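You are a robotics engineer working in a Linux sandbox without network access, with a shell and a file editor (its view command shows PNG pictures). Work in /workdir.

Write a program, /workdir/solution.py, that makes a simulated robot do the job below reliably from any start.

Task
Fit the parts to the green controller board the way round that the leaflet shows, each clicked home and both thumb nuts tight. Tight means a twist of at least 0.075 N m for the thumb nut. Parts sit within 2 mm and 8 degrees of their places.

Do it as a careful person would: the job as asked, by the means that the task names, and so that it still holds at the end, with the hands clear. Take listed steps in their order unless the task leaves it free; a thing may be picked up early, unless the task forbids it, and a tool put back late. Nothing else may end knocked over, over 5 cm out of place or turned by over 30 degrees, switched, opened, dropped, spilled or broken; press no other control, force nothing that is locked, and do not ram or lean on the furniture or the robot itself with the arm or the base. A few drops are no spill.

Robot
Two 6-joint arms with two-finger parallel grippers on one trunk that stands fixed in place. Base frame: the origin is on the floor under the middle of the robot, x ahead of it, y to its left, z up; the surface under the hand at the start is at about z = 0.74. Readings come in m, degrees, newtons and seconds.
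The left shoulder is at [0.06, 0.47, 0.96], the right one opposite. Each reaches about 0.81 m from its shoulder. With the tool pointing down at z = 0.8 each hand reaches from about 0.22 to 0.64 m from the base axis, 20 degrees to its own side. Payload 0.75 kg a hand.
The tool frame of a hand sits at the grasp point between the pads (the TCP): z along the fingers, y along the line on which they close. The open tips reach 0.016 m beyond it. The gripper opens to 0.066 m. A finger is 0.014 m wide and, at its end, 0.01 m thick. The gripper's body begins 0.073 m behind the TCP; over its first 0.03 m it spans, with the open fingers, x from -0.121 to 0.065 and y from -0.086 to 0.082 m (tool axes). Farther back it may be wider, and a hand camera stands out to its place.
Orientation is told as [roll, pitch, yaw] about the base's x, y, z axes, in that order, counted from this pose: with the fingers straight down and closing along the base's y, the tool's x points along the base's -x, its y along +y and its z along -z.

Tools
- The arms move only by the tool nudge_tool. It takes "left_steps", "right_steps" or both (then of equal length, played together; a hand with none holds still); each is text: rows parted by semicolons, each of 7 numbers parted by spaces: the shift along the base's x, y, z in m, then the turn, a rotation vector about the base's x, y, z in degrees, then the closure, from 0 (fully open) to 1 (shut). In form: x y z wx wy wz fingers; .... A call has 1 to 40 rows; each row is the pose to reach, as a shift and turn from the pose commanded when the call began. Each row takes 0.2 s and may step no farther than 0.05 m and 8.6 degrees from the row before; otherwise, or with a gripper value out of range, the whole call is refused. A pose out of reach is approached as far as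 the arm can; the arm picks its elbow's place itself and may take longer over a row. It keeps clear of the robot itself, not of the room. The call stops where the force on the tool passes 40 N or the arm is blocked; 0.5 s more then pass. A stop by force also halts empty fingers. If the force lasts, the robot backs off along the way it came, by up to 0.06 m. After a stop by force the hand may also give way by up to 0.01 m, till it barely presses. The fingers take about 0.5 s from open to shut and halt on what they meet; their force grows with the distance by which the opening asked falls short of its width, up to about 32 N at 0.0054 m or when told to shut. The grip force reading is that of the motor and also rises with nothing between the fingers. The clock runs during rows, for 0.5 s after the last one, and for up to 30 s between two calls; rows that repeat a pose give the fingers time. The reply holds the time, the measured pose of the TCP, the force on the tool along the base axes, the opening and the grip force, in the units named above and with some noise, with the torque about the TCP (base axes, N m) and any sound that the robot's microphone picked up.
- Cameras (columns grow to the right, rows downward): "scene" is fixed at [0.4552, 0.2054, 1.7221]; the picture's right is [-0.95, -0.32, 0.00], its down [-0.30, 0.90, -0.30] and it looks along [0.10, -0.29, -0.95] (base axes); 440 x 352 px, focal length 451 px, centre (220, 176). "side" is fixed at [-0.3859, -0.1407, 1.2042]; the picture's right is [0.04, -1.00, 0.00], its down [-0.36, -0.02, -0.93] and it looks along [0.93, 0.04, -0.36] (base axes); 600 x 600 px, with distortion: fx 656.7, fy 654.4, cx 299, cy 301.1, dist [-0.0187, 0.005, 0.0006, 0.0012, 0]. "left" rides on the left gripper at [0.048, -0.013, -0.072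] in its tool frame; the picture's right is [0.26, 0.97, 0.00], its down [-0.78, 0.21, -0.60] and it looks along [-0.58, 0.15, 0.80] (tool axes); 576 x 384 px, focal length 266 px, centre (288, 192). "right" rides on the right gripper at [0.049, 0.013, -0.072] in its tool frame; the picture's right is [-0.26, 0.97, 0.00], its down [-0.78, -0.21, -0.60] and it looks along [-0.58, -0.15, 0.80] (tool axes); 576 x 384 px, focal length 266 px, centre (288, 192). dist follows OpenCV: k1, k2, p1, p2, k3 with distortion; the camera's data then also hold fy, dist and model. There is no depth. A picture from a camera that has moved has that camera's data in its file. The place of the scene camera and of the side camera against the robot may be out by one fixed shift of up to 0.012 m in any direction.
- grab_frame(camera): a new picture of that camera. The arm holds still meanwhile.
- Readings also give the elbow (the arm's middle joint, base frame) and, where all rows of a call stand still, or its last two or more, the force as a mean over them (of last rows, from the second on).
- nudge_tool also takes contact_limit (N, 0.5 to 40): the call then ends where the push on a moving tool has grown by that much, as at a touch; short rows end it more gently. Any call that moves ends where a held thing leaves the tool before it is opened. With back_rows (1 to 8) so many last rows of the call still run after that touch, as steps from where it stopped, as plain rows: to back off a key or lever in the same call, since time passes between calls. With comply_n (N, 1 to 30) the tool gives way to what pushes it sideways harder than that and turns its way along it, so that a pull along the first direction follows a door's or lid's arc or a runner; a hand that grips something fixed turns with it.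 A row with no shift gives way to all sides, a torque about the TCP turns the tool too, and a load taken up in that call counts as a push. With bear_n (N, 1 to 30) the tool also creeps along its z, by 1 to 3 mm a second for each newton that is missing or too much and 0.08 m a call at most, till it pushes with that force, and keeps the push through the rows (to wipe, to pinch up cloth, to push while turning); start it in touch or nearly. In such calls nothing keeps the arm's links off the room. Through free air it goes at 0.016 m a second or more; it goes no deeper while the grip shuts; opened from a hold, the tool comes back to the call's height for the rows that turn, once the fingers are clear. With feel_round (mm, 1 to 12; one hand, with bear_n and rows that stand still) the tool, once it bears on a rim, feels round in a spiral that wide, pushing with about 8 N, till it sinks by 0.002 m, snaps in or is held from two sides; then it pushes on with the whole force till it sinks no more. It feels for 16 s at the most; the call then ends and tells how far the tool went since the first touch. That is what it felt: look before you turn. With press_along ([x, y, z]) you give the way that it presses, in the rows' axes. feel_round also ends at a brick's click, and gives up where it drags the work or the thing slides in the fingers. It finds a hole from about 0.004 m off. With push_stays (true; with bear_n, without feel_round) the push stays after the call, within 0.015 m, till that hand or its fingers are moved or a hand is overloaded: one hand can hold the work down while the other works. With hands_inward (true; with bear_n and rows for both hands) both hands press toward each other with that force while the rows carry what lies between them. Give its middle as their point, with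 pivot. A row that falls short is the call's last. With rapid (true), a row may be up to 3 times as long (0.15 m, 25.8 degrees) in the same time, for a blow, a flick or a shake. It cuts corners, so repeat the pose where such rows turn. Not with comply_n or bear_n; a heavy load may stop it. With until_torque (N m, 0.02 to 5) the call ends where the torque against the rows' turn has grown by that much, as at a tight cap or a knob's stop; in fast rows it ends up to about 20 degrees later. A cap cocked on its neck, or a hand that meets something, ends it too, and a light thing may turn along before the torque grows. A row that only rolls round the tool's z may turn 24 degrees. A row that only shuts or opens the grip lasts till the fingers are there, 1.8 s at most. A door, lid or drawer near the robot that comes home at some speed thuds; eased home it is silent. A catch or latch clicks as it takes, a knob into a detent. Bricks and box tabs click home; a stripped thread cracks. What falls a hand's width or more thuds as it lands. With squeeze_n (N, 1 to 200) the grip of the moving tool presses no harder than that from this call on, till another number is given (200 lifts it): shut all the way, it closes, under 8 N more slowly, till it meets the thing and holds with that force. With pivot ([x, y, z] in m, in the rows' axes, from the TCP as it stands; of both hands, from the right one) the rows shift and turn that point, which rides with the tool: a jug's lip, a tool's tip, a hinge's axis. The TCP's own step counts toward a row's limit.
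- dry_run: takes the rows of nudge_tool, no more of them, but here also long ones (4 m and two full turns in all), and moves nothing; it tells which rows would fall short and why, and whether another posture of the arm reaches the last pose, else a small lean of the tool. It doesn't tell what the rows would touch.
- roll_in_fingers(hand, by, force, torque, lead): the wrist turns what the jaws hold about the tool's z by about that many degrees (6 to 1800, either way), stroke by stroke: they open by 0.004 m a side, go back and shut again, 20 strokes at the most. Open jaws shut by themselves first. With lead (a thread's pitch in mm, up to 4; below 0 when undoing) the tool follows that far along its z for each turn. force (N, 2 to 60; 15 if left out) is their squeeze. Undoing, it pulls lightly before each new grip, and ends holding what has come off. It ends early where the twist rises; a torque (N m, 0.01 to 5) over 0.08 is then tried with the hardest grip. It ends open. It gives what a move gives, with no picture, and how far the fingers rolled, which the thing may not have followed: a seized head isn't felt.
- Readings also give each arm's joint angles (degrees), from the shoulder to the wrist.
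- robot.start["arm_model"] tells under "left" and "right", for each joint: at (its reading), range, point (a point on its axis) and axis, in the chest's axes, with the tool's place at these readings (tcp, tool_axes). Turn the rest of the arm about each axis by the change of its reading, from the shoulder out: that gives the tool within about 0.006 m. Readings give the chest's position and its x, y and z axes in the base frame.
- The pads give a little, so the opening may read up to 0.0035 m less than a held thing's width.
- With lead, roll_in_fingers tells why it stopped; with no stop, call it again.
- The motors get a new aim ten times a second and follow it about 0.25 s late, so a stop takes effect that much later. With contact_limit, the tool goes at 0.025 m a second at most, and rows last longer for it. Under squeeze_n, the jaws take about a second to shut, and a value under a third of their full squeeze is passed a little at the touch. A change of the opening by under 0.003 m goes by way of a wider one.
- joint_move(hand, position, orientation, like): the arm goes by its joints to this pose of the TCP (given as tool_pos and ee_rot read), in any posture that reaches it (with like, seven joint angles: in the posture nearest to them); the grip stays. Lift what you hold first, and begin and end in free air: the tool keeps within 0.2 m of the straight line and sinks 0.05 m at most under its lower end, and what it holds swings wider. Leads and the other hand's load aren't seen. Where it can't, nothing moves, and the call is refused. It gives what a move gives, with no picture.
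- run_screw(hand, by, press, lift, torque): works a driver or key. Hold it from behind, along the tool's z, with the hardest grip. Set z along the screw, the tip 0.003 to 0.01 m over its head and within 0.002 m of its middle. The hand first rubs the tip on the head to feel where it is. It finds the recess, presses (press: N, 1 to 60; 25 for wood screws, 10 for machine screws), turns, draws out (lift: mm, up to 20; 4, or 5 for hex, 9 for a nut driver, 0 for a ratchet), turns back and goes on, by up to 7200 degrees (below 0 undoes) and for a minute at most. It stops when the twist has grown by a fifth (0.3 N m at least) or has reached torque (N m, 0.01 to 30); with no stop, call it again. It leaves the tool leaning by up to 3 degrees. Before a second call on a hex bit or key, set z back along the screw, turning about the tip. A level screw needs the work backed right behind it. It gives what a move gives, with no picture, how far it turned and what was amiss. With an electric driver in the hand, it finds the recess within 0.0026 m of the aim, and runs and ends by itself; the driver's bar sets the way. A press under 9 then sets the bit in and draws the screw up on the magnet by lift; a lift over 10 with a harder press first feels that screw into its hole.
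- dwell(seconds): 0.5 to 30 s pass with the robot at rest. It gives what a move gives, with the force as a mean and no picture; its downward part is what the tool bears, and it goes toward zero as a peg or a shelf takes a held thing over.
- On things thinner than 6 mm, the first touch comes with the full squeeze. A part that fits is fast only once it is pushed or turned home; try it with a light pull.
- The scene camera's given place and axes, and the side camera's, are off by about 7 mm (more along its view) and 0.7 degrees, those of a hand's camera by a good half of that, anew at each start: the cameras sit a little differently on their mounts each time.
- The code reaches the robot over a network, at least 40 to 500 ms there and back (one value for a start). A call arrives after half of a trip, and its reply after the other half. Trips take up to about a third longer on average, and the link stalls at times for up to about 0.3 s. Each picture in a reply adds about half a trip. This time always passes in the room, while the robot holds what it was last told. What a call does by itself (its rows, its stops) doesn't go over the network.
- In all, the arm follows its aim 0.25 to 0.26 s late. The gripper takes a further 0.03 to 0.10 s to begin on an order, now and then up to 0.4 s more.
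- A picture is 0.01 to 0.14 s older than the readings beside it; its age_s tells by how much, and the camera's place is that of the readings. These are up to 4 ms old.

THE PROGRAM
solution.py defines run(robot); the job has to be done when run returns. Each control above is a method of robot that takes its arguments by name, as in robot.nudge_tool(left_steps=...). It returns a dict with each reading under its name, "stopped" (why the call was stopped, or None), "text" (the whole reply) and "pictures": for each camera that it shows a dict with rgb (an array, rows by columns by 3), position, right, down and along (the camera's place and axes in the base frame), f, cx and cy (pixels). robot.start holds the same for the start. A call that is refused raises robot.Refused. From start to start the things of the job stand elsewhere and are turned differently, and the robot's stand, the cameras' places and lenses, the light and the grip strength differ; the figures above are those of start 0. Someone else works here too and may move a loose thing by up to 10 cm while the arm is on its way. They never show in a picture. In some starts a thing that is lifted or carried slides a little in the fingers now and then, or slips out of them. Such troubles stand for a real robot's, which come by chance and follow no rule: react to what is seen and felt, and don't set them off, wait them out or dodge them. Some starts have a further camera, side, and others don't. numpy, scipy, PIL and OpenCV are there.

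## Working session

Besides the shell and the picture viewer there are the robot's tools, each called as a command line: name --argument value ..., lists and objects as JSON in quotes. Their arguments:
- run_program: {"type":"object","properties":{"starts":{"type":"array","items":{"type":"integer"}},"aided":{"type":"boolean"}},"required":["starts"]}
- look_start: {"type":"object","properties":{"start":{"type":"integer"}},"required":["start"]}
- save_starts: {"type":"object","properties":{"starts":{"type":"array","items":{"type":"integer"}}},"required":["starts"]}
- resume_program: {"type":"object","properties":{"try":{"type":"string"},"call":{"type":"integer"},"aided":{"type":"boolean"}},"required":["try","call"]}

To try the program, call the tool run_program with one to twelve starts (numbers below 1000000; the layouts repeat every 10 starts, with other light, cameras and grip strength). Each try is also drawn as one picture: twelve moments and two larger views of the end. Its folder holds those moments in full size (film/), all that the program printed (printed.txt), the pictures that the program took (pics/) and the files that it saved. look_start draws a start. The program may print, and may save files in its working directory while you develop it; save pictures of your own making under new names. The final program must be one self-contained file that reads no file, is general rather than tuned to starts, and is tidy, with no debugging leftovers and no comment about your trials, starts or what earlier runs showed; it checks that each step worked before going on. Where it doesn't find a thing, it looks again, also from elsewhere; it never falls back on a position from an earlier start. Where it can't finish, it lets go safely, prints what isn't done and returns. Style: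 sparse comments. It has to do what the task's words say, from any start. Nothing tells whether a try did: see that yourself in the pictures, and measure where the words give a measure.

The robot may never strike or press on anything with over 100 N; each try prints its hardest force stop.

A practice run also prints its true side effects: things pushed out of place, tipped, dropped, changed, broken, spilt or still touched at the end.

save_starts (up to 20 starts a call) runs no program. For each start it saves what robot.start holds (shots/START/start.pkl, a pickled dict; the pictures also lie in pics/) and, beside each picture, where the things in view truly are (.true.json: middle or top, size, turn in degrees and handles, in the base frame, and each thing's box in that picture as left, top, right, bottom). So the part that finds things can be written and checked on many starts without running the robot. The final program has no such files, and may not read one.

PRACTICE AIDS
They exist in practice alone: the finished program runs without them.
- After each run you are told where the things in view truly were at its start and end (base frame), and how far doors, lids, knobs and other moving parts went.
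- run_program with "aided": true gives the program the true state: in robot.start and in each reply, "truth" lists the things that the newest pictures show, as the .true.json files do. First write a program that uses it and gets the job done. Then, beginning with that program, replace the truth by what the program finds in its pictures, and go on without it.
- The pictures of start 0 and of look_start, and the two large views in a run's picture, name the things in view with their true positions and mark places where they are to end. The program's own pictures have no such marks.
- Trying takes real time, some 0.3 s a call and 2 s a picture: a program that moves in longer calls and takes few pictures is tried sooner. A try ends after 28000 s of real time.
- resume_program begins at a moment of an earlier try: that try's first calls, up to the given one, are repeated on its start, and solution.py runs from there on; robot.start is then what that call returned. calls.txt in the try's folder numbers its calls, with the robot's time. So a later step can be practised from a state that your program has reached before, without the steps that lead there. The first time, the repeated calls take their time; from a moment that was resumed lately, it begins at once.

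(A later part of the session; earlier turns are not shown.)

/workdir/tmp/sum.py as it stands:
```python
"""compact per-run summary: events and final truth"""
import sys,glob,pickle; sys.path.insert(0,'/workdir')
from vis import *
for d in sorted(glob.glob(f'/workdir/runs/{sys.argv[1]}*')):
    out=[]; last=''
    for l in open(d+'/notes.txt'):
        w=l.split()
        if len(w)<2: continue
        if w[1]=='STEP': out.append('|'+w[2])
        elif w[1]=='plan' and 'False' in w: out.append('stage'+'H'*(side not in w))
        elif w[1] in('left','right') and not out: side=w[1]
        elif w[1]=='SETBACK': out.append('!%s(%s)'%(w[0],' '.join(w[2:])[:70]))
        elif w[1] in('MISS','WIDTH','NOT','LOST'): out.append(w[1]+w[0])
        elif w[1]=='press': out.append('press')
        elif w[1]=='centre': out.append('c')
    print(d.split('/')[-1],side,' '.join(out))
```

```bash
cd /workdir; python tmp/sum.py 025
```

```text
025_start32 right |0 |1 |2 stage |3 |4 |5 stageH |6 press |7 |8 !400(the nut is out of reach) !403(the nut is out of reach) !406(the nut is out of reach) !409(the nut is out of reach) !412(the nut is out of reach) !415(the nut is out of reach) !418(the nut is out of reach) !421(the nut is out of reach) |9 !424(the nut is out of reach) !427(the nut is out of reach) !430(the nut is out of reach) !433(the nut is out of reach) !436(the nut is out of reach) !439(the nut is out of reach) !442(the nut is out of reach) !445(the nut is out of reach) |10 |11 |12 |13
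025_start33 right |0 |1 |2 stageH |3 |4 stage !213(the arm stopped short: out of reach) stage !219(the arm stopped short: out of reach) stage !225(the arm stopped short: out of reach) stage !231(the arm stopped short: out of reach) stage !237(the arm stopped short: out of reach) stage !243(the arm stopped short: out of reach) stage !249(the arm stopped short: out of reach) stage !255(the arm stopped short: out of reach) |5 stage !277(the processor is not where it was) !282(the processor is not where it was) stage press |6 |7 |8 !431(the nut is out of reach) !434(the nut is out of reach) !437(the nut is out of reach) !440(the nut is out of reach) !443(the nut is out of reach) !446(the nut is out of reach) !449(the nut is out of reach) !452(the nut is out of reach) |9 !455(the nut is out of reach) !458(the nut is out of reach) !461(the nut is out of reach) !464(the nut is out of reach) !467(the nut is out of reach) !470(the nut is out of reach) !473(the nut is out of reach) !476(the nut is out of reach) |10 |11 |12 |13 !576(the knob is not where it was) !584(the knob is not where it was) !592(the knob is not where it was) !600(the knob is not where it was) !608(the knob is not where it was) !616(the knob is not where it was) !624(the knob is not where it was) !632(the knob is not where it was)
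025_start35 left |0 |1 |2 !120(the driver is not where it was) |3 MISS191 MISS209 MISS221 MISS233 MISS245 MISS263 !264(the relay did not go in) WIDTH264
025_start36 right |0 !52(the driver is out of reach) !55(the driver is out of reach) !58(the driver is out of reach) !61(the driver is out of reach) !64(the driver is out of reach) !67(the driver is out of reach) !70(the driver is out of reach) !73(the driver is out of reach) |1 |2 stageH |3 |4 |5 stage |6 |7 stageH |8 !419(the nut is out of reach) !422(the nut is out of reach) !425(the nut is out of reach) !428(the nut is out of reach) !431(the nut is out of reach) !434(the nut is out of reach) !437(the nut is out of reach) !440(the nut is out of reach) |9 !443(the nut is out of reach) !446(the nut is out of reach) !449(the nut is out of reach) !452(the nut is out of reach) !455(the nut is out of reach) !458(the nut is out of reach) !461(the nut is out of reach) !464(the nut is out of reach) |10 stage !472(the wide terminal is not where it was) !475(the wide terminal is not where it was) !482(the wide terminal is not where it was) !497(the wide terminal is not where it was) !522(the wide terminal is not where it was) !564(the wide terminal is not where it was) !595(the wide terminal is not where it was) !598(the wide terminal is not where it was) |11 stage |12 |13
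025_start37 left |0 !57(the driver is not where it was) |1 |2 |3 |4 MISS230 MISS245 MISS257 MISS268 MISS283 MISS300 !301(the relay did not go in) WIDTH301
025_start38 right |0 |1 |2 stage |3 |4 |5 stage !265(the fingers did not get round the processor) stage |6 stageH |7 |8 !438(the nut is out of reach) !441(the nut is out of reach) !444(the nut is out of reach) !447(the nut is out of reach) !450(the nut is out of reach) !453(the nut is out of reach) !456(the nut is out of reach) !459(the nut is out of reach) |9 !462(the nut is out of reach) !465(the nut is out of reach) !468(the nut is out of reach) !471(the nut is out of reach) !474(the nut is out of reach) !477(the nut is out of reach) !480(the nut is out of reach) !483(the nut is out of reach) |10 |11 |12 |13
```

```bash
cd /workdir; ls; ls src tmp runs | head -120; wc -l src/*.py
```

```text
__pycache__
bmap.py
bmap2.py
bmap3.py
bmap4.py
bmap5.py
calib.py
carve.py
crops.py
dev.py
fing.py
fing2.py
mont.py
pdata.py
pics
plot.py
pshow.py
rig.py
runs
sh2.py
shots
show.py
solution.py
src
start0
tmp
vis.py
xh.py
runs:
002_start6
003_start0
004_start3
005_start3
005_start4
006_start4
007_start7
008_start9
009_start3
009_start4
010_start3
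010_start4
010_start7
011_start4
012_start3
012_start6
013_start10
013_start13
013_start15
013_start18
014_start20
014_start21
014_start24
014_start27
015_start20
016_start10
016_start20
017_start10
017_start20
017_start30
018_start10
018_start20
018_start30
019_start21
019_start24
020_start21
021_start21
022_start21
023_start21
024_start21
025_start32
025_start33
025_start35
025_start36
025_start37
025_start38

src:
__pycache__
board.py
geometry.py
hand.py
match.py
plan.py
scene.py
shapes.py
survey.py
view.py
work.py

tmp:
a.txt
b.txt
b1.py
b2.py
bposes.pkl
bviews.pkl
bviews2.pkl
close.pkl
d1.py
d1.txt
d2.py
d3.py
d4.py
d5.py
d6.py
d7.py
d8.py
e1.py
e2.py
e3.py
e4.py
f1.py
f2.py
fing.pkl
fr.py
fr2.py
fr3.py
jt.py
k.py
l1.py
lay.py
m.png
m1.py
m2.png
mosaic.npy
p1.py
pviews.pkl
pviews2.pkl
pviews_old.pkl
sol_full.py
sum.py
v1.py
vias.npy
  219 src/board.py
  121 src/geometry.py
  182 src/hand.py
  122 src/match.py
  125 src/plan.py
  142 src/scene.py
   94 src/shapes.py
  210 src/survey.py
   87 src/view.py
  334 src/work.py
 1636 total
```

```bash
cd /workdir; cat src/work.py
```

```text
from plan import *

# The leaflet's order, with each part's seat in the board's frame.
STEPS = [('driver', -84, 47, 2.5), ('driver', -44, 47, 2.5), ('driver', -4, 47, 2.5),
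         ('relay', 42, 47, 2.5), ('relay', 88, 47, 2.5), ('processor', -72, 2, 2.5), ('radio', -16, 2, 2.5),
         ('display', 62, -2, 2.5), ('nut', 29, -2, 12), ('nut', 95, -2, 12),
         ('wide terminal', -82, -48, 0), ('narrow terminal', -34, -48, 0), ('fuse', 18, -48, 0), ('knob', 78, -48, 7)]


def note(*things):
    pass


def tag(text):
    pass


def found(match, shape):
    return match.share > 0.35 and match.score > 0.06 * shape.radius ** 2


def squared(held, grasp, shape):
    """A part's pose in the tool's frame once the pads have centred it and turned it parallel."""
    ideal = inv(grasp.hold)
    centre = apply(ideal, shape.centre)
    pitched = turned(ideal, centre, rotvec(held @ grasp.hold) * (0, 1, 0))
    return shifted(pitched, (apply(held, shape.centre) - centre) * (1, 0, 1))


class Fitter(Planner):
    def inspect(self, part):
        """Look at a loose part and its neighbours from close by."""
        hands = [hand for hand in self.hands if hand.sightings]
        hand = min(hands, key=lambda hand: max(norm(part.centre - SHOULDER[hand.side]), 650) + 30 * (hand is self.helper))
        tag('inspect ' + part.name)
        view = self.look_at(hand, part.centre, 135)
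        if view is None:
            return []
        view = view.without([BEAM, self.leaflet])
        match = search(part.shape, part.T, [view], 10)[0]
        note('inspect', part.name, match.score, match.share, untwist(inv(part.T) @ match.T)[[0, 1, 5]])
        if found(match, part.shape):
            part.T, part.score, part.share = match
        else:
            self.lose(part)
        self.observe([view], upright(SHAPES), 0.3)
        if part not in self.loose:
            raise Setback('the %s is not where it was' % part.name)
        return [view]

    def opening(self, part, T):
        """A width at which the fingers pass between a part and its neighbours."""
        gap = self.gauge(part, table=False)
        least = 2 * np.abs(apply(inv(T) @ part.T, gripped(part.name))[:, 1]).max()

        def room(width):
            points = np.vstack([apply(lifted(T, height), finger_points(width)) for height in (0, 8)])
            return min(gap(points), (width - least) / 2, 6.5) - width / 1000

        return max(np.arange(min(least + 5, OPEN - 1), OPEN, 2), key=room)

    def sight(self, hand, part, views, reach):
        """Correct a part's pose by a new picture; the earlier ones help if it has stayed put."""
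        view = hand.look().without([BEAM, self.leaflet])
        match = refine(part.shape, part.T, close_ups(part.shape, part.T, [view], 8), level_grid(reach, 0.2))
        change = untwist(inv(part.T) @ match.T)
        note('  sight', match.score, match.share, change[[0, 1, 5]])
        if not found(match, part.shape) or norm(change[:2]) > reach - 0.5 or abs(change[5]) > 9:
            raise Setback('the %s is not where it was' % part.name)
        views = [view] + [old for old in views if old.hand is hand]
        return refine(part.shape, match.T, close_ups(part.shape, match.T, views), level_grid(2, 0.1), steps=(3,)).T

    def pick(self, part, plan, views):
        hand, grasp = plan.hand, plan.grasp
        hold = inv(part.T) @ plan.start @ grasp.hold
        width = self.opening(part, part.T @ hold)
        tag('hover ' + part.name)
        hand.grip(width)
        self.travel(hand, lifted(part.T @ hold, 35))
        part.T = self.sight(hand, part, views, 6)
        tag('down ' + part.name)
        error = hand.descend(part.T @ hold, 1.4)
        note('  down', error)
        if norm(error) > 3:
            raise Setback('the fingers did not get round the %s' % part.name)
        part.T = self.sight(hand, part, views, 3)
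        tag('shut ' + part.name)
        before = hand.tool
        hand.grip(0)
        note('  width', hand.width - grasp.width, untwist(inv(before) @ hand.tool))
        if not -2.8 < hand.width - grasp.width < (1 if plan.final else 12):
            hand.grip(width)
            raise Setback('the grip on the %s failed' % part.name)
        hand.load = Part(part.name, squared(inv(hand.tool) @ part.T @ hold @ inv(grasp.hold), grasp, part.shape))
        self.loose.remove(part)
        hand.load.T = self.check_load(hand, hand.look(), hand.tool[2, :3] @ ry(90), np.arange(-4.5, 4.5, 0.1)).T
        hand.line(hand.pose_at(self.raised(hand, hand.tool, CARRY)))

    def check_load(self, hand, view, way, slides):
        """See how far the held part has slid between the pads along a way in the tool's frame."""
        load = hand.load
        patch = Patch(view, hand.mount, load.centre, load.shape.radius + 6, load.shape.radius / 45)
        match = best_shift(load.shape, load.T, [patch], slides[None, :, None] * way * (1, 0, 1))
        note('  hand', match.score, match.share, (match.T - load.T)[:3, 3])
        return match

    def release(self, hand, T, spare=8):
        part, hand.load = Part(hand.load.name, T), None
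        hand.sweep([hand.joints])
        hand.grip(hand.width + spare)
        hand.rise(30)
        return part

    def set_down(self, plan):
        hand = plan.hand
        tag('stage')
        self.bring(hand, plan.goal)
        note('  set down', hand.descend(lifted(plan.goal @ inv(hand.load.T), 1), 3))
        hand.glide(lifted(plan.goal @ inv(hand.load.T), -1.5))
        self.loose.append(self.release(hand, plan.goal, 14))

    def bring(self, hand, place):
        """Carry the held part to well above a place; returns a view from there."""
        tag('carry')
        self.travel(hand, hand.pose_at(self.raised(hand, place @ inv(hand.load.T), CARRY)))
        tag('over ' + hand.load.name)
        view = hand.look()
        match = self.check_load(hand, view, -hand.tool[2, :3], np.arange(-1.5, 8, 0.1))
        if norm(match.T - hand.load.T) > 1.2:
            hand.load.T = match.T
        return view

    def seat_seen(self, view, seat):
        """A seat's pose as the board's print shows it from here."""
        marks = register(view, self.board, 2)
        local = seat if marks is None else view.camera @ inv(marks[0]) @ inv(self.board) @ seat
        note('  board', marks and len(marks[1][0]), untwist(inv(seat) @ local))
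        return local if norm((local - seat)[:3, 3]) < 3 else seat

    def push(self, hand, T, force):
        """Push down towards T, harder step by step, until something snaps or the force is reached."""
        for more in (0, 5, 5, 5, 5, 5, 5):
            hand.glide(T, push=more)
            note('   ', more, (hand.tool - T)[:3, 3] @ self.board[:3, :3], hand.force[2], hand.heard('snap', 'click'))
            if hand.heard('snap', 'click'):
                return True
            if hand.force[2] > force:
                break
        return False

    def insert(self, hand, seat):
        """Bring the held part into its socket or onto its stud, trying a little to the side after a miss."""
        name, depth = hand.load.name, FITS[hand.load.name].depth
        for aside in ((0, 0), (0, 0), (1.4, 0), (-1.4, 0), (0, 1.2), (0, -1.2)):
            place = self.seat_seen(self.bring(hand, seat), seat)
            T = place @ inv(hand.load.T) @ pose(None, (*aside, 0))
            note('  over', hand.descend(lifted(T, depth + 1.5)))
            tag('push ' + name)
            hand.glide(lifted(T, depth - 3), 0.4)
            note('    in', (hand.tool - T)[:3, 3] @ self.board[:3, :3], hand.force[2])
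            if name == 'nut':
                home, caught = False, self.catch_thread(hand, T)
            else:
                home = hand.heard('snap', 'click') or self.push(hand, T, 17)
                caught = home or (hand.tool - T)[2, 3] < 2.8
            if caught:
                hand.look()
                return self.release(hand, place), home
            note('MISS')
            hand.line(lifted(T, 30))
        raise Setback('the %s did not go in' % name)

    def catch_thread(self, hand, T):
        """Give the nut a first turn and try it with a light pull."""
        hand.glide(lifted(T, 2.5))
        start = hand.tool[2, 3]
        note('    on', (hand.tool - T)[:3, 3] @ self.board[:3, :3], hand.force[2])
        if start - T[2, 3] > 6.6:
            return False
        hand.spin(min(hand.aim[5] + 100, self.spin_room(hand, hand.aim)[1]))
        hand.rest()
        for _ in range(3):
            hand.rise(3)
            note('    pull', hand.tool[2, 3] - start, hand.force[2])
            if hand.force[2] < -14 or hand.tool[2, 3] - start > 2:
                break
        caught = hand.tool[2, 3] - start < 2
        hand.rest()
        return caught

    def spin_room(self, hand, q):
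        """The widest range of the wrist's roll in which the gripper keeps clear of everything."""
        gap, rolls = self.gauge(), np.arange(-150, 151, 10)
        runs = ndimage.label([self.room(gap, hand.pose_at(np.r_[q[:5], roll]), BODY) > 8 for roll in rolls])[0]
        if not runs.any():
            raise Setback('there is no room to turn the nut')
        return rolls[runs == np.bincount(runs)[1:].argmax() + 1][[0, -1]]

    def tighten(self, hand, nut):
        """Run the nut down stroke by stroke, until the pads slip on it at well over the twist asked for."""
        tag('tighten')
        for lean in np.arange(0, 7, 1.5):
            T = tool_pose(apply(nut.T, (0, 0, 11 + lean / 6)), heading(hand.outward(nut.centre)), lean)
            q = hand.solve(T @ pose(None, (0, 0, -13.6)))
            if q[2] > 42:
                break
        first, last = self.spin_room(hand, q)
        T = hand.pose_at(np.r_[q[:5], first]) @ pose(None, (-0.5, 0, 0))
        note('  strokes', lean, q, first, last)
        self.travel(hand, lifted(T, 30))
        turned, free, tight = 0, [], False
        for _ in range(12 + int(2600 / (last - first + 1))):
            hand.grip(25)
            hand.spin(first)
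            if norm((T - hand.tool)[:3, 3] * (0.9, 0.9, 1)) > 1.7:
                hand.line(lifted(T, 30))
                note('  centre', hand.descend(T))
                hand.rest()
            hand.grip(0, squeeze_n=28)
            note('   grip', hand.width, (hand.tool - T)[:3, 3])
            if hand.width < 14:
                continue
            for roll in ((first + last) / 2, last):
                turned += roll - hand.aim[5]
                hand.spin(roll)
                note('     ', turned, hand.twist)
                usual = np.median(free or 0.04)
                if turned > 1200 and hand.twist > usual + 0.08:
                    tight = self.twist_borne(hand, first) > usual + 0.1
                    break
                free.append(hand.twist)
            if tight or turned > 3600:
                break
        hand.grip(25, squeeze_n=200)
        hand.rise(30)
        return tight

    def twist_borne(self, hand, first):
        hand.grip(25)
        hand.spin(first)
        hand.grip(0)
        twists = []
        for step in range(1, 5):
            hand.spin(first + 20 * step)
            twists.append(hand.twist)
        note('   borne', np.array(twists) * 100, hand.width)
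        return np.mean(twists)

    def press(self, hand, part):
        tag('press ' + part.name)
        gap = self.gauge()
        choice = min((self.choose(hand, gap, part.shape, part.T, grasp) for grasp in presses(part.name)),
                     key=lambda choice: choice.cost + choice.grasp.cost)
        T = choice.place @ choice.grasp.hold
        self.travel(hand, lifted(T, 35))
        hand.grip(choice.grasp.width)
        note('  press', 180 - tilt(T), hand.descend(lifted(T, 5), 1.3))
        hand.glide(lifted(T, 1), 0.4)
        snapped = hand.heard('snap', 'click') or self.push(hand, T, 26)
        hand.look()
        hand.line(lifted(T, 30))
        hand.look()
        return snapped

    def calibrate_helper(self):
        hand = self.helper
        tag('helper')
        x = 40 * np.sign(apply(inv(self.board), SHOULDER[hand.side])[0])
        board = None
        for spins in ((120, 150), (-30, 0, 30), (-120, -150), (-90, 90)):
            view = self.look_at(hand, apply(self.board, (x, -10, 0)), 200, spins=spins)
            if view is None:
                continue
            if board is None:
                seen = spot_board(view)[1]
                seen = seen if seen[:3, 0] @ self.board[:3, 0] > 0 else seen @ pose(rz(180))
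            marks = register(view, seen if board is None else board, 12 if board is None else 8)
            note('helper', marks and len(marks[1][0]))
            if marks:
                hand.sightings.append((view.joints, marks[1]))
                board = calibrate(hand, seen if board is None else board, True)
        if board is None:
            raise Setback('the second hand could not see the board')
        self.join_frames(board)

    def join_frames(self, board):
        """Find both waists' errors from where each arm sees the board."""
        def apart(turns):
            A, B = (turned(T, SHOULDER[hand.side], (0, 0, turn))
                    for T, hand, turn in zip((self.board, board), (self.main, self.helper), turns))
            return np.r_[untwist(inv(A) @ B)[[0, 1, 5]] / (2, 2, 0.3), turns / 2]

        turns = least_squares(apart, np.zeros(2)).x
        note('waists', turns, apart(turns)[:3] * (2, 2, 0.3))
        self.main.offsets[0] += turns[0]
        self.helper.offsets[0] += turns[1]
        change = turned(pose(), SHOULDER[self.main.side], (0, 0, turns[0]))
        self.board, self.leaflet = change @ self.board, (change @ self.leaflet[0], *self.leaflet[1:])
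        self.ground = [apply(change, (*point, 0))[:2] for point in self.ground]
        for part in self.loose + self.fitted:
            part.T = change @ part.T

    def move_on(self, name, place):
        """Move a part of this kind one stage on; true once it is fitted."""
        self.seek(name)
        seat = self.board @ pose(None, place)
        parts = [part for part in self.loose if part.name == name]
        parts = [part for part in parts if part.score > 0.4 * max(map(score_of, parts))]
        plan, part = min(((self.plan(part, seat), part) for part in parts), key=lambda pair: pair[0].cost)
        if plan.hand is self.helper and not self.helper.sightings:
            self.calibrate_helper()
            return False
        views = self.inspect(part)
        plan = self.plan(part, seat)
        note('plan', name, plan.hand.side, plan.final, plan.cost, 180 - tilt(plan.grasp.hold), part.centre)
        if plan.cost == np.inf:
            raise Setback('the %s is out of reach' % name)
        if not plan.hand.sightings:
            return False
        self.pick(part, plan, views)
        if not plan.final:
            self.set_down(plan)
            self.loose[-1].score = 1e4
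            return False
        part, home = self.insert(plan.hand, plan.goal)
        tag('left ' + name)
        plan.hand.look()
        if name == 'nut':
            home = self.tighten(plan.hand, part)
        elif not home:
            home = self.press(plan.hand, part) or self.press(plan.hand, part)
        note('HOME' if home else 'NOT HOME', name)
        self.fitted.append(part)
        return True
```

```bash
cd /workdir; cat src/plan.py; cat solution.py
```

```text
from survey import *

# For each kind of part: the heights between which it is gripped, how far it goes in,
# and the height and opening at which the fingertips can press it home.
Fit = namedtuple('Fit', 'tips top depth face straddle')
FITS = {'driver': Fit(13.2, 22, 6, 22, 0), 'relay': Fit(15, 26, 7, 31, 0), 'processor': Fit(6.3, 10.1, 6, 11.1, 0),
        'radio': Fit(6.3, 10.1, 6, 10.1, 11), 'display': Fit(6.3, 10.1, 6, 10.1, 27), 'nut': Fit(6.5, 13, 7, 13, 0),
        'wide terminal': Fit(11, 21, 8, 23, 0), 'narrow terminal': Fit(11, 21, 8, 23, 0),
        'fuse': Fit(12.5, 22, 10, 22, 0), 'knob': Fit(5, 15, 12, 17, 0)}
PAD = np.array([(x, 0, 15.6 - up) for up in np.arange(0, 16, 0.5) for x in np.arange(-7, 12, 0.2)
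                if -1.5 - 0.36 * up <= x <= 8.2 + 0.2 * up])
LEANS = (3, *range(-48, 55, 6))
Grasp = namedtuple('Grasp', 'hold width cost')
Plan = namedtuple('Plan', 'cost hand grasp start goal final')
Choice = namedtuple('Choice', 'cost grasp place')
cost_of = attrgetter('cost')


@lru_cache(None)
def gripped(name):
    """The corners of the solids that lie between the pads."""
    return np.vstack([corners for corners, *_ in SHAPES[name].solids
                      if corners[:, 2].max() > FITS[name].tips and corners[:, 2].min() < FITS[name].top])


def pads_at(yaw, lean, point, span):
    """The tool's pose with its tips at the point's height and the lowest span of its pads centred on it."""
    pad = apply(tool_pose((0, 0, 0), 0, lean), PAD)
    low = pad[:, 2].min()
    return tool_pose(point - rz(yaw) @ (pad[pad[:, 2] < low + span, 0].mean(), 0, low), yaw, lean)


@lru_cache(None)
def grasps(name):
    """Poses of the tool in the part's frame, with the pads flat on two opposite faces."""
    fit, corners, found = FITS[name], gripped(name), []
    middle = np.r_[(corners.max(0) + corners.min(0))[:2] / 2, fit.tips]
    for yaw, lean in product(range(0, SHAPES[name].period or 1, 90), LEANS):
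        hold, width = pads_at(yaw, lean, middle, fit.top - fit.tips), np.ptp((corners @ rz(yaw))[:, 1])
        if name == 'nut' and 0 <= lean <= 6:
            hold = shifted(hold, 1.3 * hold[:3, 0])  # nearer to the axis about which the wrist rolls
        if width < 50:
            found.append(Grasp(hold, width, (lean / 25) ** 2 + (fit.top < 11 and yaw % 180 > 0)))
    return found


def presses(name):
    fit = FITS[name]
    return [Grasp(pads_at(yaw, lean, np.array([name == 'driver', 0, fit.face]), 0.4), fit.straddle, (lean / 20) ** 2)
            for yaw, lean in product(range(0, SHAPES[name].period or 1, 180 if fit.straddle else 90), LEANS)]


def strain(hand, T):
    """How awkward it is for the arm to come down on a pose; infinite if it can't."""
    if not (hand.reaches(T) and hand.reaches(lifted(T, 35))):
        return np.inf
    q = hand.solve(T)
    return (max(0, 48 - q[2]) / 12) ** 2 + (max(0, 30 - q[4]) / 10) ** 2 + (q[5] / 300) ** 2


class Planner(Surveyor):
    def crowding(self, gap, T, width):
        """How tight it is for the tool to come down on a pose; infinite if it would touch something."""
        fingers, body = (min(self.room(gap, lifted(T, height), points) for height in (0, 15, 35))
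                         for points in (finger_points(width), BODY))
        return (2.5 / fingers) ** 2 + (12 / body) ** 2 if fingers > 1 and body > 4 else np.inf

    def choose(self, hand, gap, shape, place, grasp, skews=(0,)):
        """The cost of a grasp on a part at a place, which may count as turned by its symmetry or by a skew."""
        options = []
        for turn, skew in product(range(0, 360, shape.period or 20), skews if shape.period else (0,)):
            T = turned(place @ pose(rz(turn)), apply(place, shape.centre), (0, 0, skew))
            options.append((Choice(strain(hand, T @ grasp.hold) + (skew / 7) ** 2, grasp, T), abs(skew) / 2))
        best = Choice(np.inf, grasp, place)
        for choice, wider in sorted(options, key=lambda option: option[0].cost):
            if choice.cost + 0.5 < best.cost:
                cost = choice.cost + self.crowding(gap, choice.place @ grasp.hold, grasp.width + 8 + wider)
                best = min(best, choice._replace(cost=cost), key=cost_of)
        return best

    def spots(self):
        """Places that are surely on the table."""
        corners = apply(self.board, [(x, y, 0) for x in (-115, 115) for y in (-75, 75)])[:, :2]
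        hull = ConvexHull(np.vstack([corners, *self.ground])).equations
        points = self.field()[::12, ::12][self.seen[::12, ::12] > 0.5] * (1, 1, 0) + (0, 0, TABLE)
        return points[(points[:, :2] @ hull[:, :2].T + hull[:, 2]).max(1) < 0]

    def plan(self, part, seat):
        """The easiest next move of a part: to its seat, or first to a free spot on the table."""
        gap, shape = self.gauge(part), part.shape
        picks = [self.choose(self.main, gap, shape, part.T, grasp) for grasp in grasps(part.name)]
        fits = [self.choose(self.main, gap, shape, seat, grasp) for grasp in grasps(part.name)]
        if part.name == 'nut':
            fits = [fit._replace(cost=fit.cost + ((180 - tilt(fit.grasp.hold)) / 4) ** 4) for fit in fits]
        best = min((Plan(pick.cost + pick.grasp.cost + fit.cost, self.main, pick.grasp, pick.place, fit.place, True)
                    for pick, fit in zip(picks, fits)), key=cost_of)
        fit = min(fits, key=lambda fit: fit.cost + fit.grasp.cost)
        for hand, toll in ((self.main, 5), (self.helper, 9)):
            if fit.cost + fit.grasp.cost + toll > best.cost:
                break
            pick = min((self.choose(hand, gap, shape, part.T, grasp, range(-40, 41, 10)) for grasp in grasps(part.name)),
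                       key=lambda pick: pick.cost + pick.grasp.cost)
            cost = pick.cost + pick.grasp.cost + fit.cost + fit.grasp.cost + toll
            if cost < best.cost:
                extra, stage = self.staging(part, gap, hand, pick.grasp, fit.grasp)
                best = min(best, Plan(cost + extra, hand, pick.grasp, pick.place, stage, False), key=cost_of)
        return best

    def staging(self, part, gap, hand, first, second):
        """A pose on the table where one hand can leave the part and the main hand can take it up."""
        apart, options = self.gauge(part, table=False), []
        for spot in self.spots():
            free = apart(spot[None] + (0, 0, 5)) - part.shape.radius
            if free > 10:
                for yaw in range(0, 360, 20):
                    T = pose(rz(yaw), spot)
                    options.append((strain(hand, T @ first.hold) + 10 / free + norm(spot - part.centre) / 500, T))
        best = (np.inf, None)
        for cost, T in sorted(options, key=lambda option: option[0]):
            if cost + 0.7 < best[0]:
                cost += self.choose(self.main, gap, part.shape, T, second).cost
            if cost + 0.5 < best[0]:
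                best = min(best, (cost + self.crowding(gap, T @ first.hold, first.width + 8), T),
                           key=lambda option: option[0])
        return best
import sys; sys.path.insert(0,'/workdir')
from rig import *
import work
from work import *
def main(R):
    note=wire(R,work)
    S=Fitter(R); R.hands={h.side:h for h in S.hands}
    R.tag='find'; S.wake(); S.find_board(); A=S.main
    note(A.side,A.offsets,A.mount_shift,S.board[:3,3],heading(S.board[:3,0])); R.extra['board']=S.board; R.extra['main']=A.side
    R.tag='survey'; S.survey(); note(' '.join('%s:%d'%(p.name[:3],p.score) for p in S.loose))
    for k,(name,*place) in enumerate(STEPS):
        checkpoint(S,R,k); note('STEP',k,name)
        for attempt in range(8):
            try:
                if S.move_on(name,place): break
            except Setback as e:
                note('SETBACK',e); H=S.active
                if H.load:
                    note('WIDTH',H.width,H.tool[:3,3],news(H.reply)); R.tag='lost'; H.look()
                    if H.width>3: return
                    H.load=None; H.grip(OPEN); H.rise(60); H.look(); break
                H.rise(30)
    S.park(S.active)
def run(robot):
    R=Rec(robot)
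    try: main(R)
    finally: R.save()
```

```bash
cd /workdir; cat src/hand.py src/scene.py
```

```text
from board import *

OPEN = 66.0
JOINT_RANGE = np.array([[-120, -60, 22, -85, 14, -170], [120, 69, 160, 85, 122, 170]])
STIFFNESS = np.array([3, 6, 6, 1, 3, 0.5])  # N m a degree


class Setback(Exception):
    """A step did not work as planned."""


class Hand:
    """One arm with its gripper and camera. Poses are true ones, unless called command or reading."""

    def __init__(self, robot, side):
        self.robot, self.side, self.reply = robot, side, robot.start
        self.offsets, self.mount_shift, self.sightings = np.zeros(6), np.zeros(6), []
        self.closure, self.way, self.load = 0.0, np.ones(6), None
        self.take_stock()

    def take_stock(self):
        self.command, self.aim = self.reading, self.joints

    @property
    def reading(self):
        turn = Rotation.from_euler('xyz', self.reply[self.side + '_ee_rot'], degrees=True).as_matrix()
        return pose(turn @ DOWN, np.array(self.reply[self.side + '_tool_pos']) * 1000)

    @property
    def joints(self):
        return inverse(self.side, self.reading)

    @property
    def tool(self):
        return self.pose_at(self.joints)

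    @property
    def mount(self):
        return remount(self.side, self.mount_shift)

    @property
    def width(self):
        return self.reply[self.side + '_gripper_width'] * 1000

    @property
    def force(self):
        return np.array(self.reply.get(self.side + '_mean force', self.reply[self.side + '_force']))

    @property
    def twist(self):
        """The torque against a clockwise turn, seen from above."""
        return self.reply[self.side + '_ft_torque'][2]

    def heard(self, *sounds):
        lines = [line for line in self.reply['text'].splitlines() if line.startswith('heard')]
        return any(sound in line for sound in sounds for line in lines)

    def pose_at(self, q):
        return forward(self.side, q + self.offsets)

    def solve(self, T):
        return inverse(self.side, T) - self.offsets

    def reaches(self, T):
        q = self.solve(T)
        return bool(np.all(q > JOINT_RANGE[0]) and np.all(q < JOINT_RANGE[1]))

    def outward(self, point):
        d = (point - SHOULDER[self.side]) * (1, 1, 0)
        return d / norm(d)

    def lead(self, q):
        """How far each joint's command must lead it to overcome friction on the way to q."""
        self.way = np.where(np.abs(q - self.aim) > (0.05, 0.02, 0.3, 0.1, 0.05, 0.1), np.sign(q - self.aim), self.way)
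        self.aim = q
        span = norm((forward(self.side, q)[:3, 3] - SHOULDER[self.side])[:2])
        return np.where(self.way > 0, (0.12, -0.25, 0.1, 0.15, 0.15, 0.15),
                        (-0.12, -min(0.3 + 0.0045 * span, 2.9), -0.65, -0.15, -0.2, -0.15))

    def rows(self, commands):
        return ';'.join(' '.join('%.6f' % v for v in (*(T - self.command)[:3, 3] / 1000,
                                                      *rotvec(T @ inv(self.command)), self.closure))
                        for T in commands)

    def send(self, commands, **options):
        for first in range(0, len(commands), 40):
            batch = commands[first:first + 40]
            self.reply = self.robot.nudge_tool(**{self.side + '_steps': self.rows(batch)}, **options)
            self.command = batch[-1]
            if self.reply['stopped'] or 'out of reach' in self.reply['text']:
                reason = self.reply['stopped'] or 'out of reach'
                self.jump(self.joints)
                raise Setback('the arm stopped short: %s' % reason)

    def jump(self, q):
        """Go by the robot's own joint move, which also tells exactly where the command is."""
        command = forward(self.side, q)
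        angles = Rotation.from_matrix(command[:3, :3] @ DOWN).as_euler('xyz', degrees=True)
        self.take_stock()
        try:
            self.reply = self.robot.joint_move(hand=self.side, position=list(command[:3, 3] / 1000),
                                               orientation=list(angles))
        except self.robot.Refused as refusal:
            raise Setback(refusal) from None
        self.take_stock()
        if self.reply['stopped']:
            raise Setback('the arm stopped short: %s' % self.reply['stopped'])
        self.command = command

    def sweep(self, aims, hold=0, **options):
        """Turn the joints through the aims."""
        commands, a = [], inverse(self.side, self.command)
        for q in aims:
            b = q + self.lead(q)
            fine = [forward(self.side, joints) for joints in np.linspace(a, b, 11)]
            steps = np.array([untwist(inv(A) @ B) for A, B in zip(fine, fine[1:])])
            count = int(10 * max(norm(steps[:, :3], axis=1).max() / 42, norm(steps[:, 3:], axis=1).max() / 8)) + 1
            commands += [forward(self.side, joints) for joints in np.linspace(a, b, count + 1)[1:]]
            a = b
        self.send(commands + commands[-1:] * hold, **options)

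    def straight(self, A, B, pace=15):
        """Joint aims along the straight way from pose A to pose B."""
        shift, turn = (B - A)[:3, 3], rotvec(B @ inv(A))
        count = int(max(norm(shift) / pace, norm(turn) / 6)) + 1
        shares = np.r_[[0.1 / count] if norm(shift) > 8 else [], np.arange(1, count + 1) / count]
        return [self.solve(pose(rotation(turn * s) @ A[:3, :3], A[:3, 3] + shift * s)) for s in shares]

    def line(self, T, pace=15, **options):
        self.sweep(self.straight(self.pose_at(self.aim), T, pace), **options)

    def rise(self, height):
        self.line(lifted(self.pose_at(self.aim), height))

    def glide(self, T, gain=0.0, push=0.0):
        """Go on to T with the lead that the joints have now, and push down with push newtons more.

        The waist and elbow stick in a descent, so the other joints make up the tool's error, by gain.
        """
        J, free, trim = jacobian(self.side, self.aim)[:3], [1, 3, 4], np.zeros(6)
        error = (self.pose_at(self.aim) - self.tool)[:3, 3]
        trim[free] = np.linalg.solve(J[:, free].T @ J[:, free] + 0.3 * np.eye(3), J[:, free].T @ error)
        trim = gain * trim.clip(-1.5, 1.5) - np.degrees(J[2]) / 1000 * push / STIFFNESS
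        start, q = inverse(self.side, self.command), self.solve(T)
        change, self.aim = q - self.aim + trim, q
        self.send([forward(self.side, start + share * change) for share in (0.5, 1, 1)])

    def descend(self, T, tolerance=1.1, tries=3):
        """Come down on T in steady strokes, each joint's friction taken up first; returns what is missing."""
        for again in range(tries):
            if again:
                self.line(lifted(T, 30))
            self.sweep([self.solve(lifted(T, height)) + (0, 0, -bend, 0, bend, 0)
                        for height, bend in ((37, 2), (31, 0.5), (23, 0))], hold=1)
            for height, gain in ((14, 1), (6, 0.6), (0, 0.5)):
                self.glide(lifted(T, height), gain)
            error = (T - self.tool)[:3, 3]
            if norm(error * (1, 1, 0.5)) < tolerance:
                break
        return error

    def rest(self):
        """Move the command to the middle of the joints' friction, so that the arm stops creeping."""
        q = self.joints
        sag = (0, 0.0023 * norm((self.tool[:3, 3] - SHOULDER[self.side])[:2]), 0.28, 0, 0, 0)
        self.send([forward(self.side, q - sag)])
        self.aim = q

    def spin(self, angle):
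        """Roll the wrist alone to this angle."""
        start = inverse(self.side, self.command)
        rolls = np.linspace(start[5], angle, int(abs(angle - start[5]) / 22) + 2)[1:]
        for batch in np.array_split(rolls, int(abs(angle - start[5]) / 165) + 1):
            self.send([forward(self.side, np.r_[start[:5], roll]) for roll in batch])
        self.aim = np.r_[self.aim[:5], angle]

    def grip(self, width, **options):
        self.closure = float(np.clip(1 - width / OPEN, 0, 1))
        self.send([self.command] * 3, **options)

    def look(self):
        return View(self, self.robot.grab_frame(camera=self.side)['pictures'][self.side], self.width)
from hand import *

CARRY, HIGH, BENCH = 845.0, 1060.0, 445.0
LEAFLET_LEAN = rotation((-27, 0, 0))
BEAM = (pose(), (-200, -600, TABLE), (155, 600, 912))
BODY = np.vstack([box_skin(*corners, step) for *corners, step in (
    ((-35, -86, -100), (45, 86, -73), 14), ((-121, -38, -130), (65, 38, -73), 14),
    ((-35, -35, -240), (35, 35, -140), 35))])


def finger_points(width):
    ends = np.array([finger(sign, width, 88)[0].reshape(2, 4, 3) for sign in (1, -1)])
    return np.linspace(ends[:, 0], ends[:, 1], 18).reshape(-1, 3)


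class Part:
    def __init__(self, name, T, score=0.0, share=1.0):
        self.name, self.shape, self.T, self.score, self.share = name, SHAPES[name], T, score, share

    @property
    def box(self):
        return self.T, self.shape.low, self.shape.high

    def distance(self, point):
        return self.shape.distance(apply(inv(self.T), [point]))[0]

    @property
    def centre(self):
        return apply(self.T, self.shape.centre)


class Scene:
    """What is known of the room, and moves that keep clear of it."""

    def __init__(self, robot):
        self.hands = [Hand(robot, side) for side in ('left', 'right')]
        self.board = self.leaflet = self.active = None
        self.loose, self.fitted, self.ground, self.seen = [], [], [], 0

    def boxes(self, skip=None):
        boxes = [(pose(), (-2000, -2000, 0), (2000, 2000, TABLE)), BEAM]
        if self.board is not None:
            boxes += [(self.board, (-120, -78, -30), (120, 78, -18)), (self.board, (-110, -68, -30), (110, 68, 2))]
            boxes += [(self.board, (x - 3, y - 3, 0), (x + 3, y + 3, 19)) for x, y in ((29, -2), (95, -2), (78, -48))]
            boxes.append(self.leaflet)
        return boxes + [part.box for part in self.loose + self.fitted if part is not skip]

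    def gauge(self, skip=None, table=True):
        """A function that tells how far some points keep from everything but skip."""
        frames, lows, highs = (np.array(column, float) for column in zip(*self.boxes(skip)[0 if table else 1:]))
        frames = inv(frames)
        turns = frames[:, :3, :3].transpose(1, 0, 2).reshape(-1, 3)
        origins = (frames[:, :3, 3] - (lows + highs) / 2).T[..., None]
        halves = (highs - lows).T[..., None] / 2

        def gap(points):
            off = np.abs((turns @ points.T).reshape(3, len(frames), -1) + origins) - halves
            return (np.sqrt((off.clip(0) ** 2).sum(0)) + off.max(0).clip(None, 0)).min()
        return gap

    def raised(self, hand, T, z):
        U = lifted(T, max(0, z - T[2, 3]))
        for _ in range(60):
            if hand.reaches(U):
                break
            U = shifted(U, -4 * hand.outward(U[:3, 3]))
        return hand.solve(U)

    def tucked(self, hand, T, z):
        out = hand.outward(T[:3, 3])
        return hand.solve(tool_pose(SHOULDER[hand.side] * (1, 1, 0) + 330 * out + (0, 0, z), heading(out)))

    def route(self, hand, T):
        """Joint aims that take the hand, and what it holds, to T over everything."""
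        A, gap = hand.pose_at(hand.aim), self.gauge()
        points = np.vstack([BODY, finger_points(hand.width)])
        if hand.load:
            points = np.vstack([points, apply(hand.load.T, box_skin(*hand.load.box[1:], 12))])
        ends = [hand.aim, hand.solve(T)]
        room = min(12, *(gap(apply(hand.pose_at(q), points)) - 2 for q in ends))
        low = [[]] if min(A[2, 3], T[2, 3]) > CARRY - 5 or norm((T - A)[:3, 3]) < 40 else []
        over = [[self.raised(hand, U, z) for U in (A, T)] for z in (CARRY, 870, 930, HIGH)]
        around = [[over[1][0], self.tucked(hand, A, z), self.tucked(hand, T, z), over[1][1]] for z in (950, HIGH)]
        for between in low + over + around:
            way = [ends[0], *between, ends[1]]
            if all(gap(apply(hand.pose_at(q), points)) > room for a, b in zip(way, way[1:])
                   for q in np.linspace(a, b, int(np.abs(b - a).max() / 3) + 2)):
                return way[1:]
        raise Setback('no clear way')

    def travel(self, hand, T):
        if self.active not in (None, hand):
            self.park(self.active)
        self.active = hand
        way = self.route(hand, T)
        if hand.tool[2, 3] < CARRY - 10 and len(way) > 1:
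            hand.line(hand.pose_at(way.pop(0)))
        last = way.pop() if T[2, 3] < CARRY - 10 and len(way) > 1 else None
        hand.sweep(way, hold=2 if last is None else 0)
        if last is not None:
            hand.line(T, hold=2)

    def perch(self, hand, turn=30, span=220, lean=0):
        """A pose high over everything, with the arm turned inward."""
        yaw = turn if hand.side == 'right' else -turn
        return tool_pose(SHOULDER[hand.side] * (1, 1, 0) + rz(yaw) @ (span, 0, HIGH), yaw, lean)

    def room(self, gap, T, points):
        """How far the points of a tool at T keep from things and from the sides of the bench."""
        points = apply(T, points)
        if self.board is None:
            return gap(points)
        return min(gap(points), BENCH - np.abs(apply(inv(self.board), points)[:, 0]).max())

    def park(self, hand):
        self.active = hand
        self.travel(hand, self.perch(hand))
        self.active = None

    def viewpoint(self, hand, point, distance, spins=range(-150, 151, 30), leans=range(-15, 46, 15), floor=0):
        """A pose from which the hand's camera sees the point steeply and clear of the fingers, or None."""
        choices = []
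        for lean, spin, aside, stretch in product(leans, spins, (14, 24), (1, 1.2, 1.5, 1.9)):
            R = tool_pose((0, 0, 0), heading(hand.outward(point)), lean)[:3, :3] @ rz(spin)
            sight = ry(-aside)[:, 2]
            T = pose(R, point - R @ (hand.mount[:3, 3] + distance * stretch * sight))
            slant = np.degrees(np.arccos(-(R @ sight)[2]))
            cost = stretch + (max(0, slant - 22) / 25) ** 2 + np.abs(hand.solve(T) - hand.aim).max() / 400
            choices.append((cost + abs(lean) / 200, lifted(T, max(0, floor - T[2, 3]))))
        gap, points = self.gauge(), np.vstack([BODY, finger_points(OPEN)])
        for _, T in sorted(choices, key=lambda choice: choice[0]):
            sight = np.linspace(point + (0, 0, 40), (T @ hand.mount)[:3, 3], 12)[2:]
            if hand.reaches(T) and self.room(gap, T, points) > 16 and gap(sight) > 14:
                return T
        return None

    def look_at(self, hand, point, distance, **choices):
        T = self.viewpoint(hand, point, distance, **choices)
        if T is None:
            return None
        self.travel(hand, T)
        return hand.look()
```

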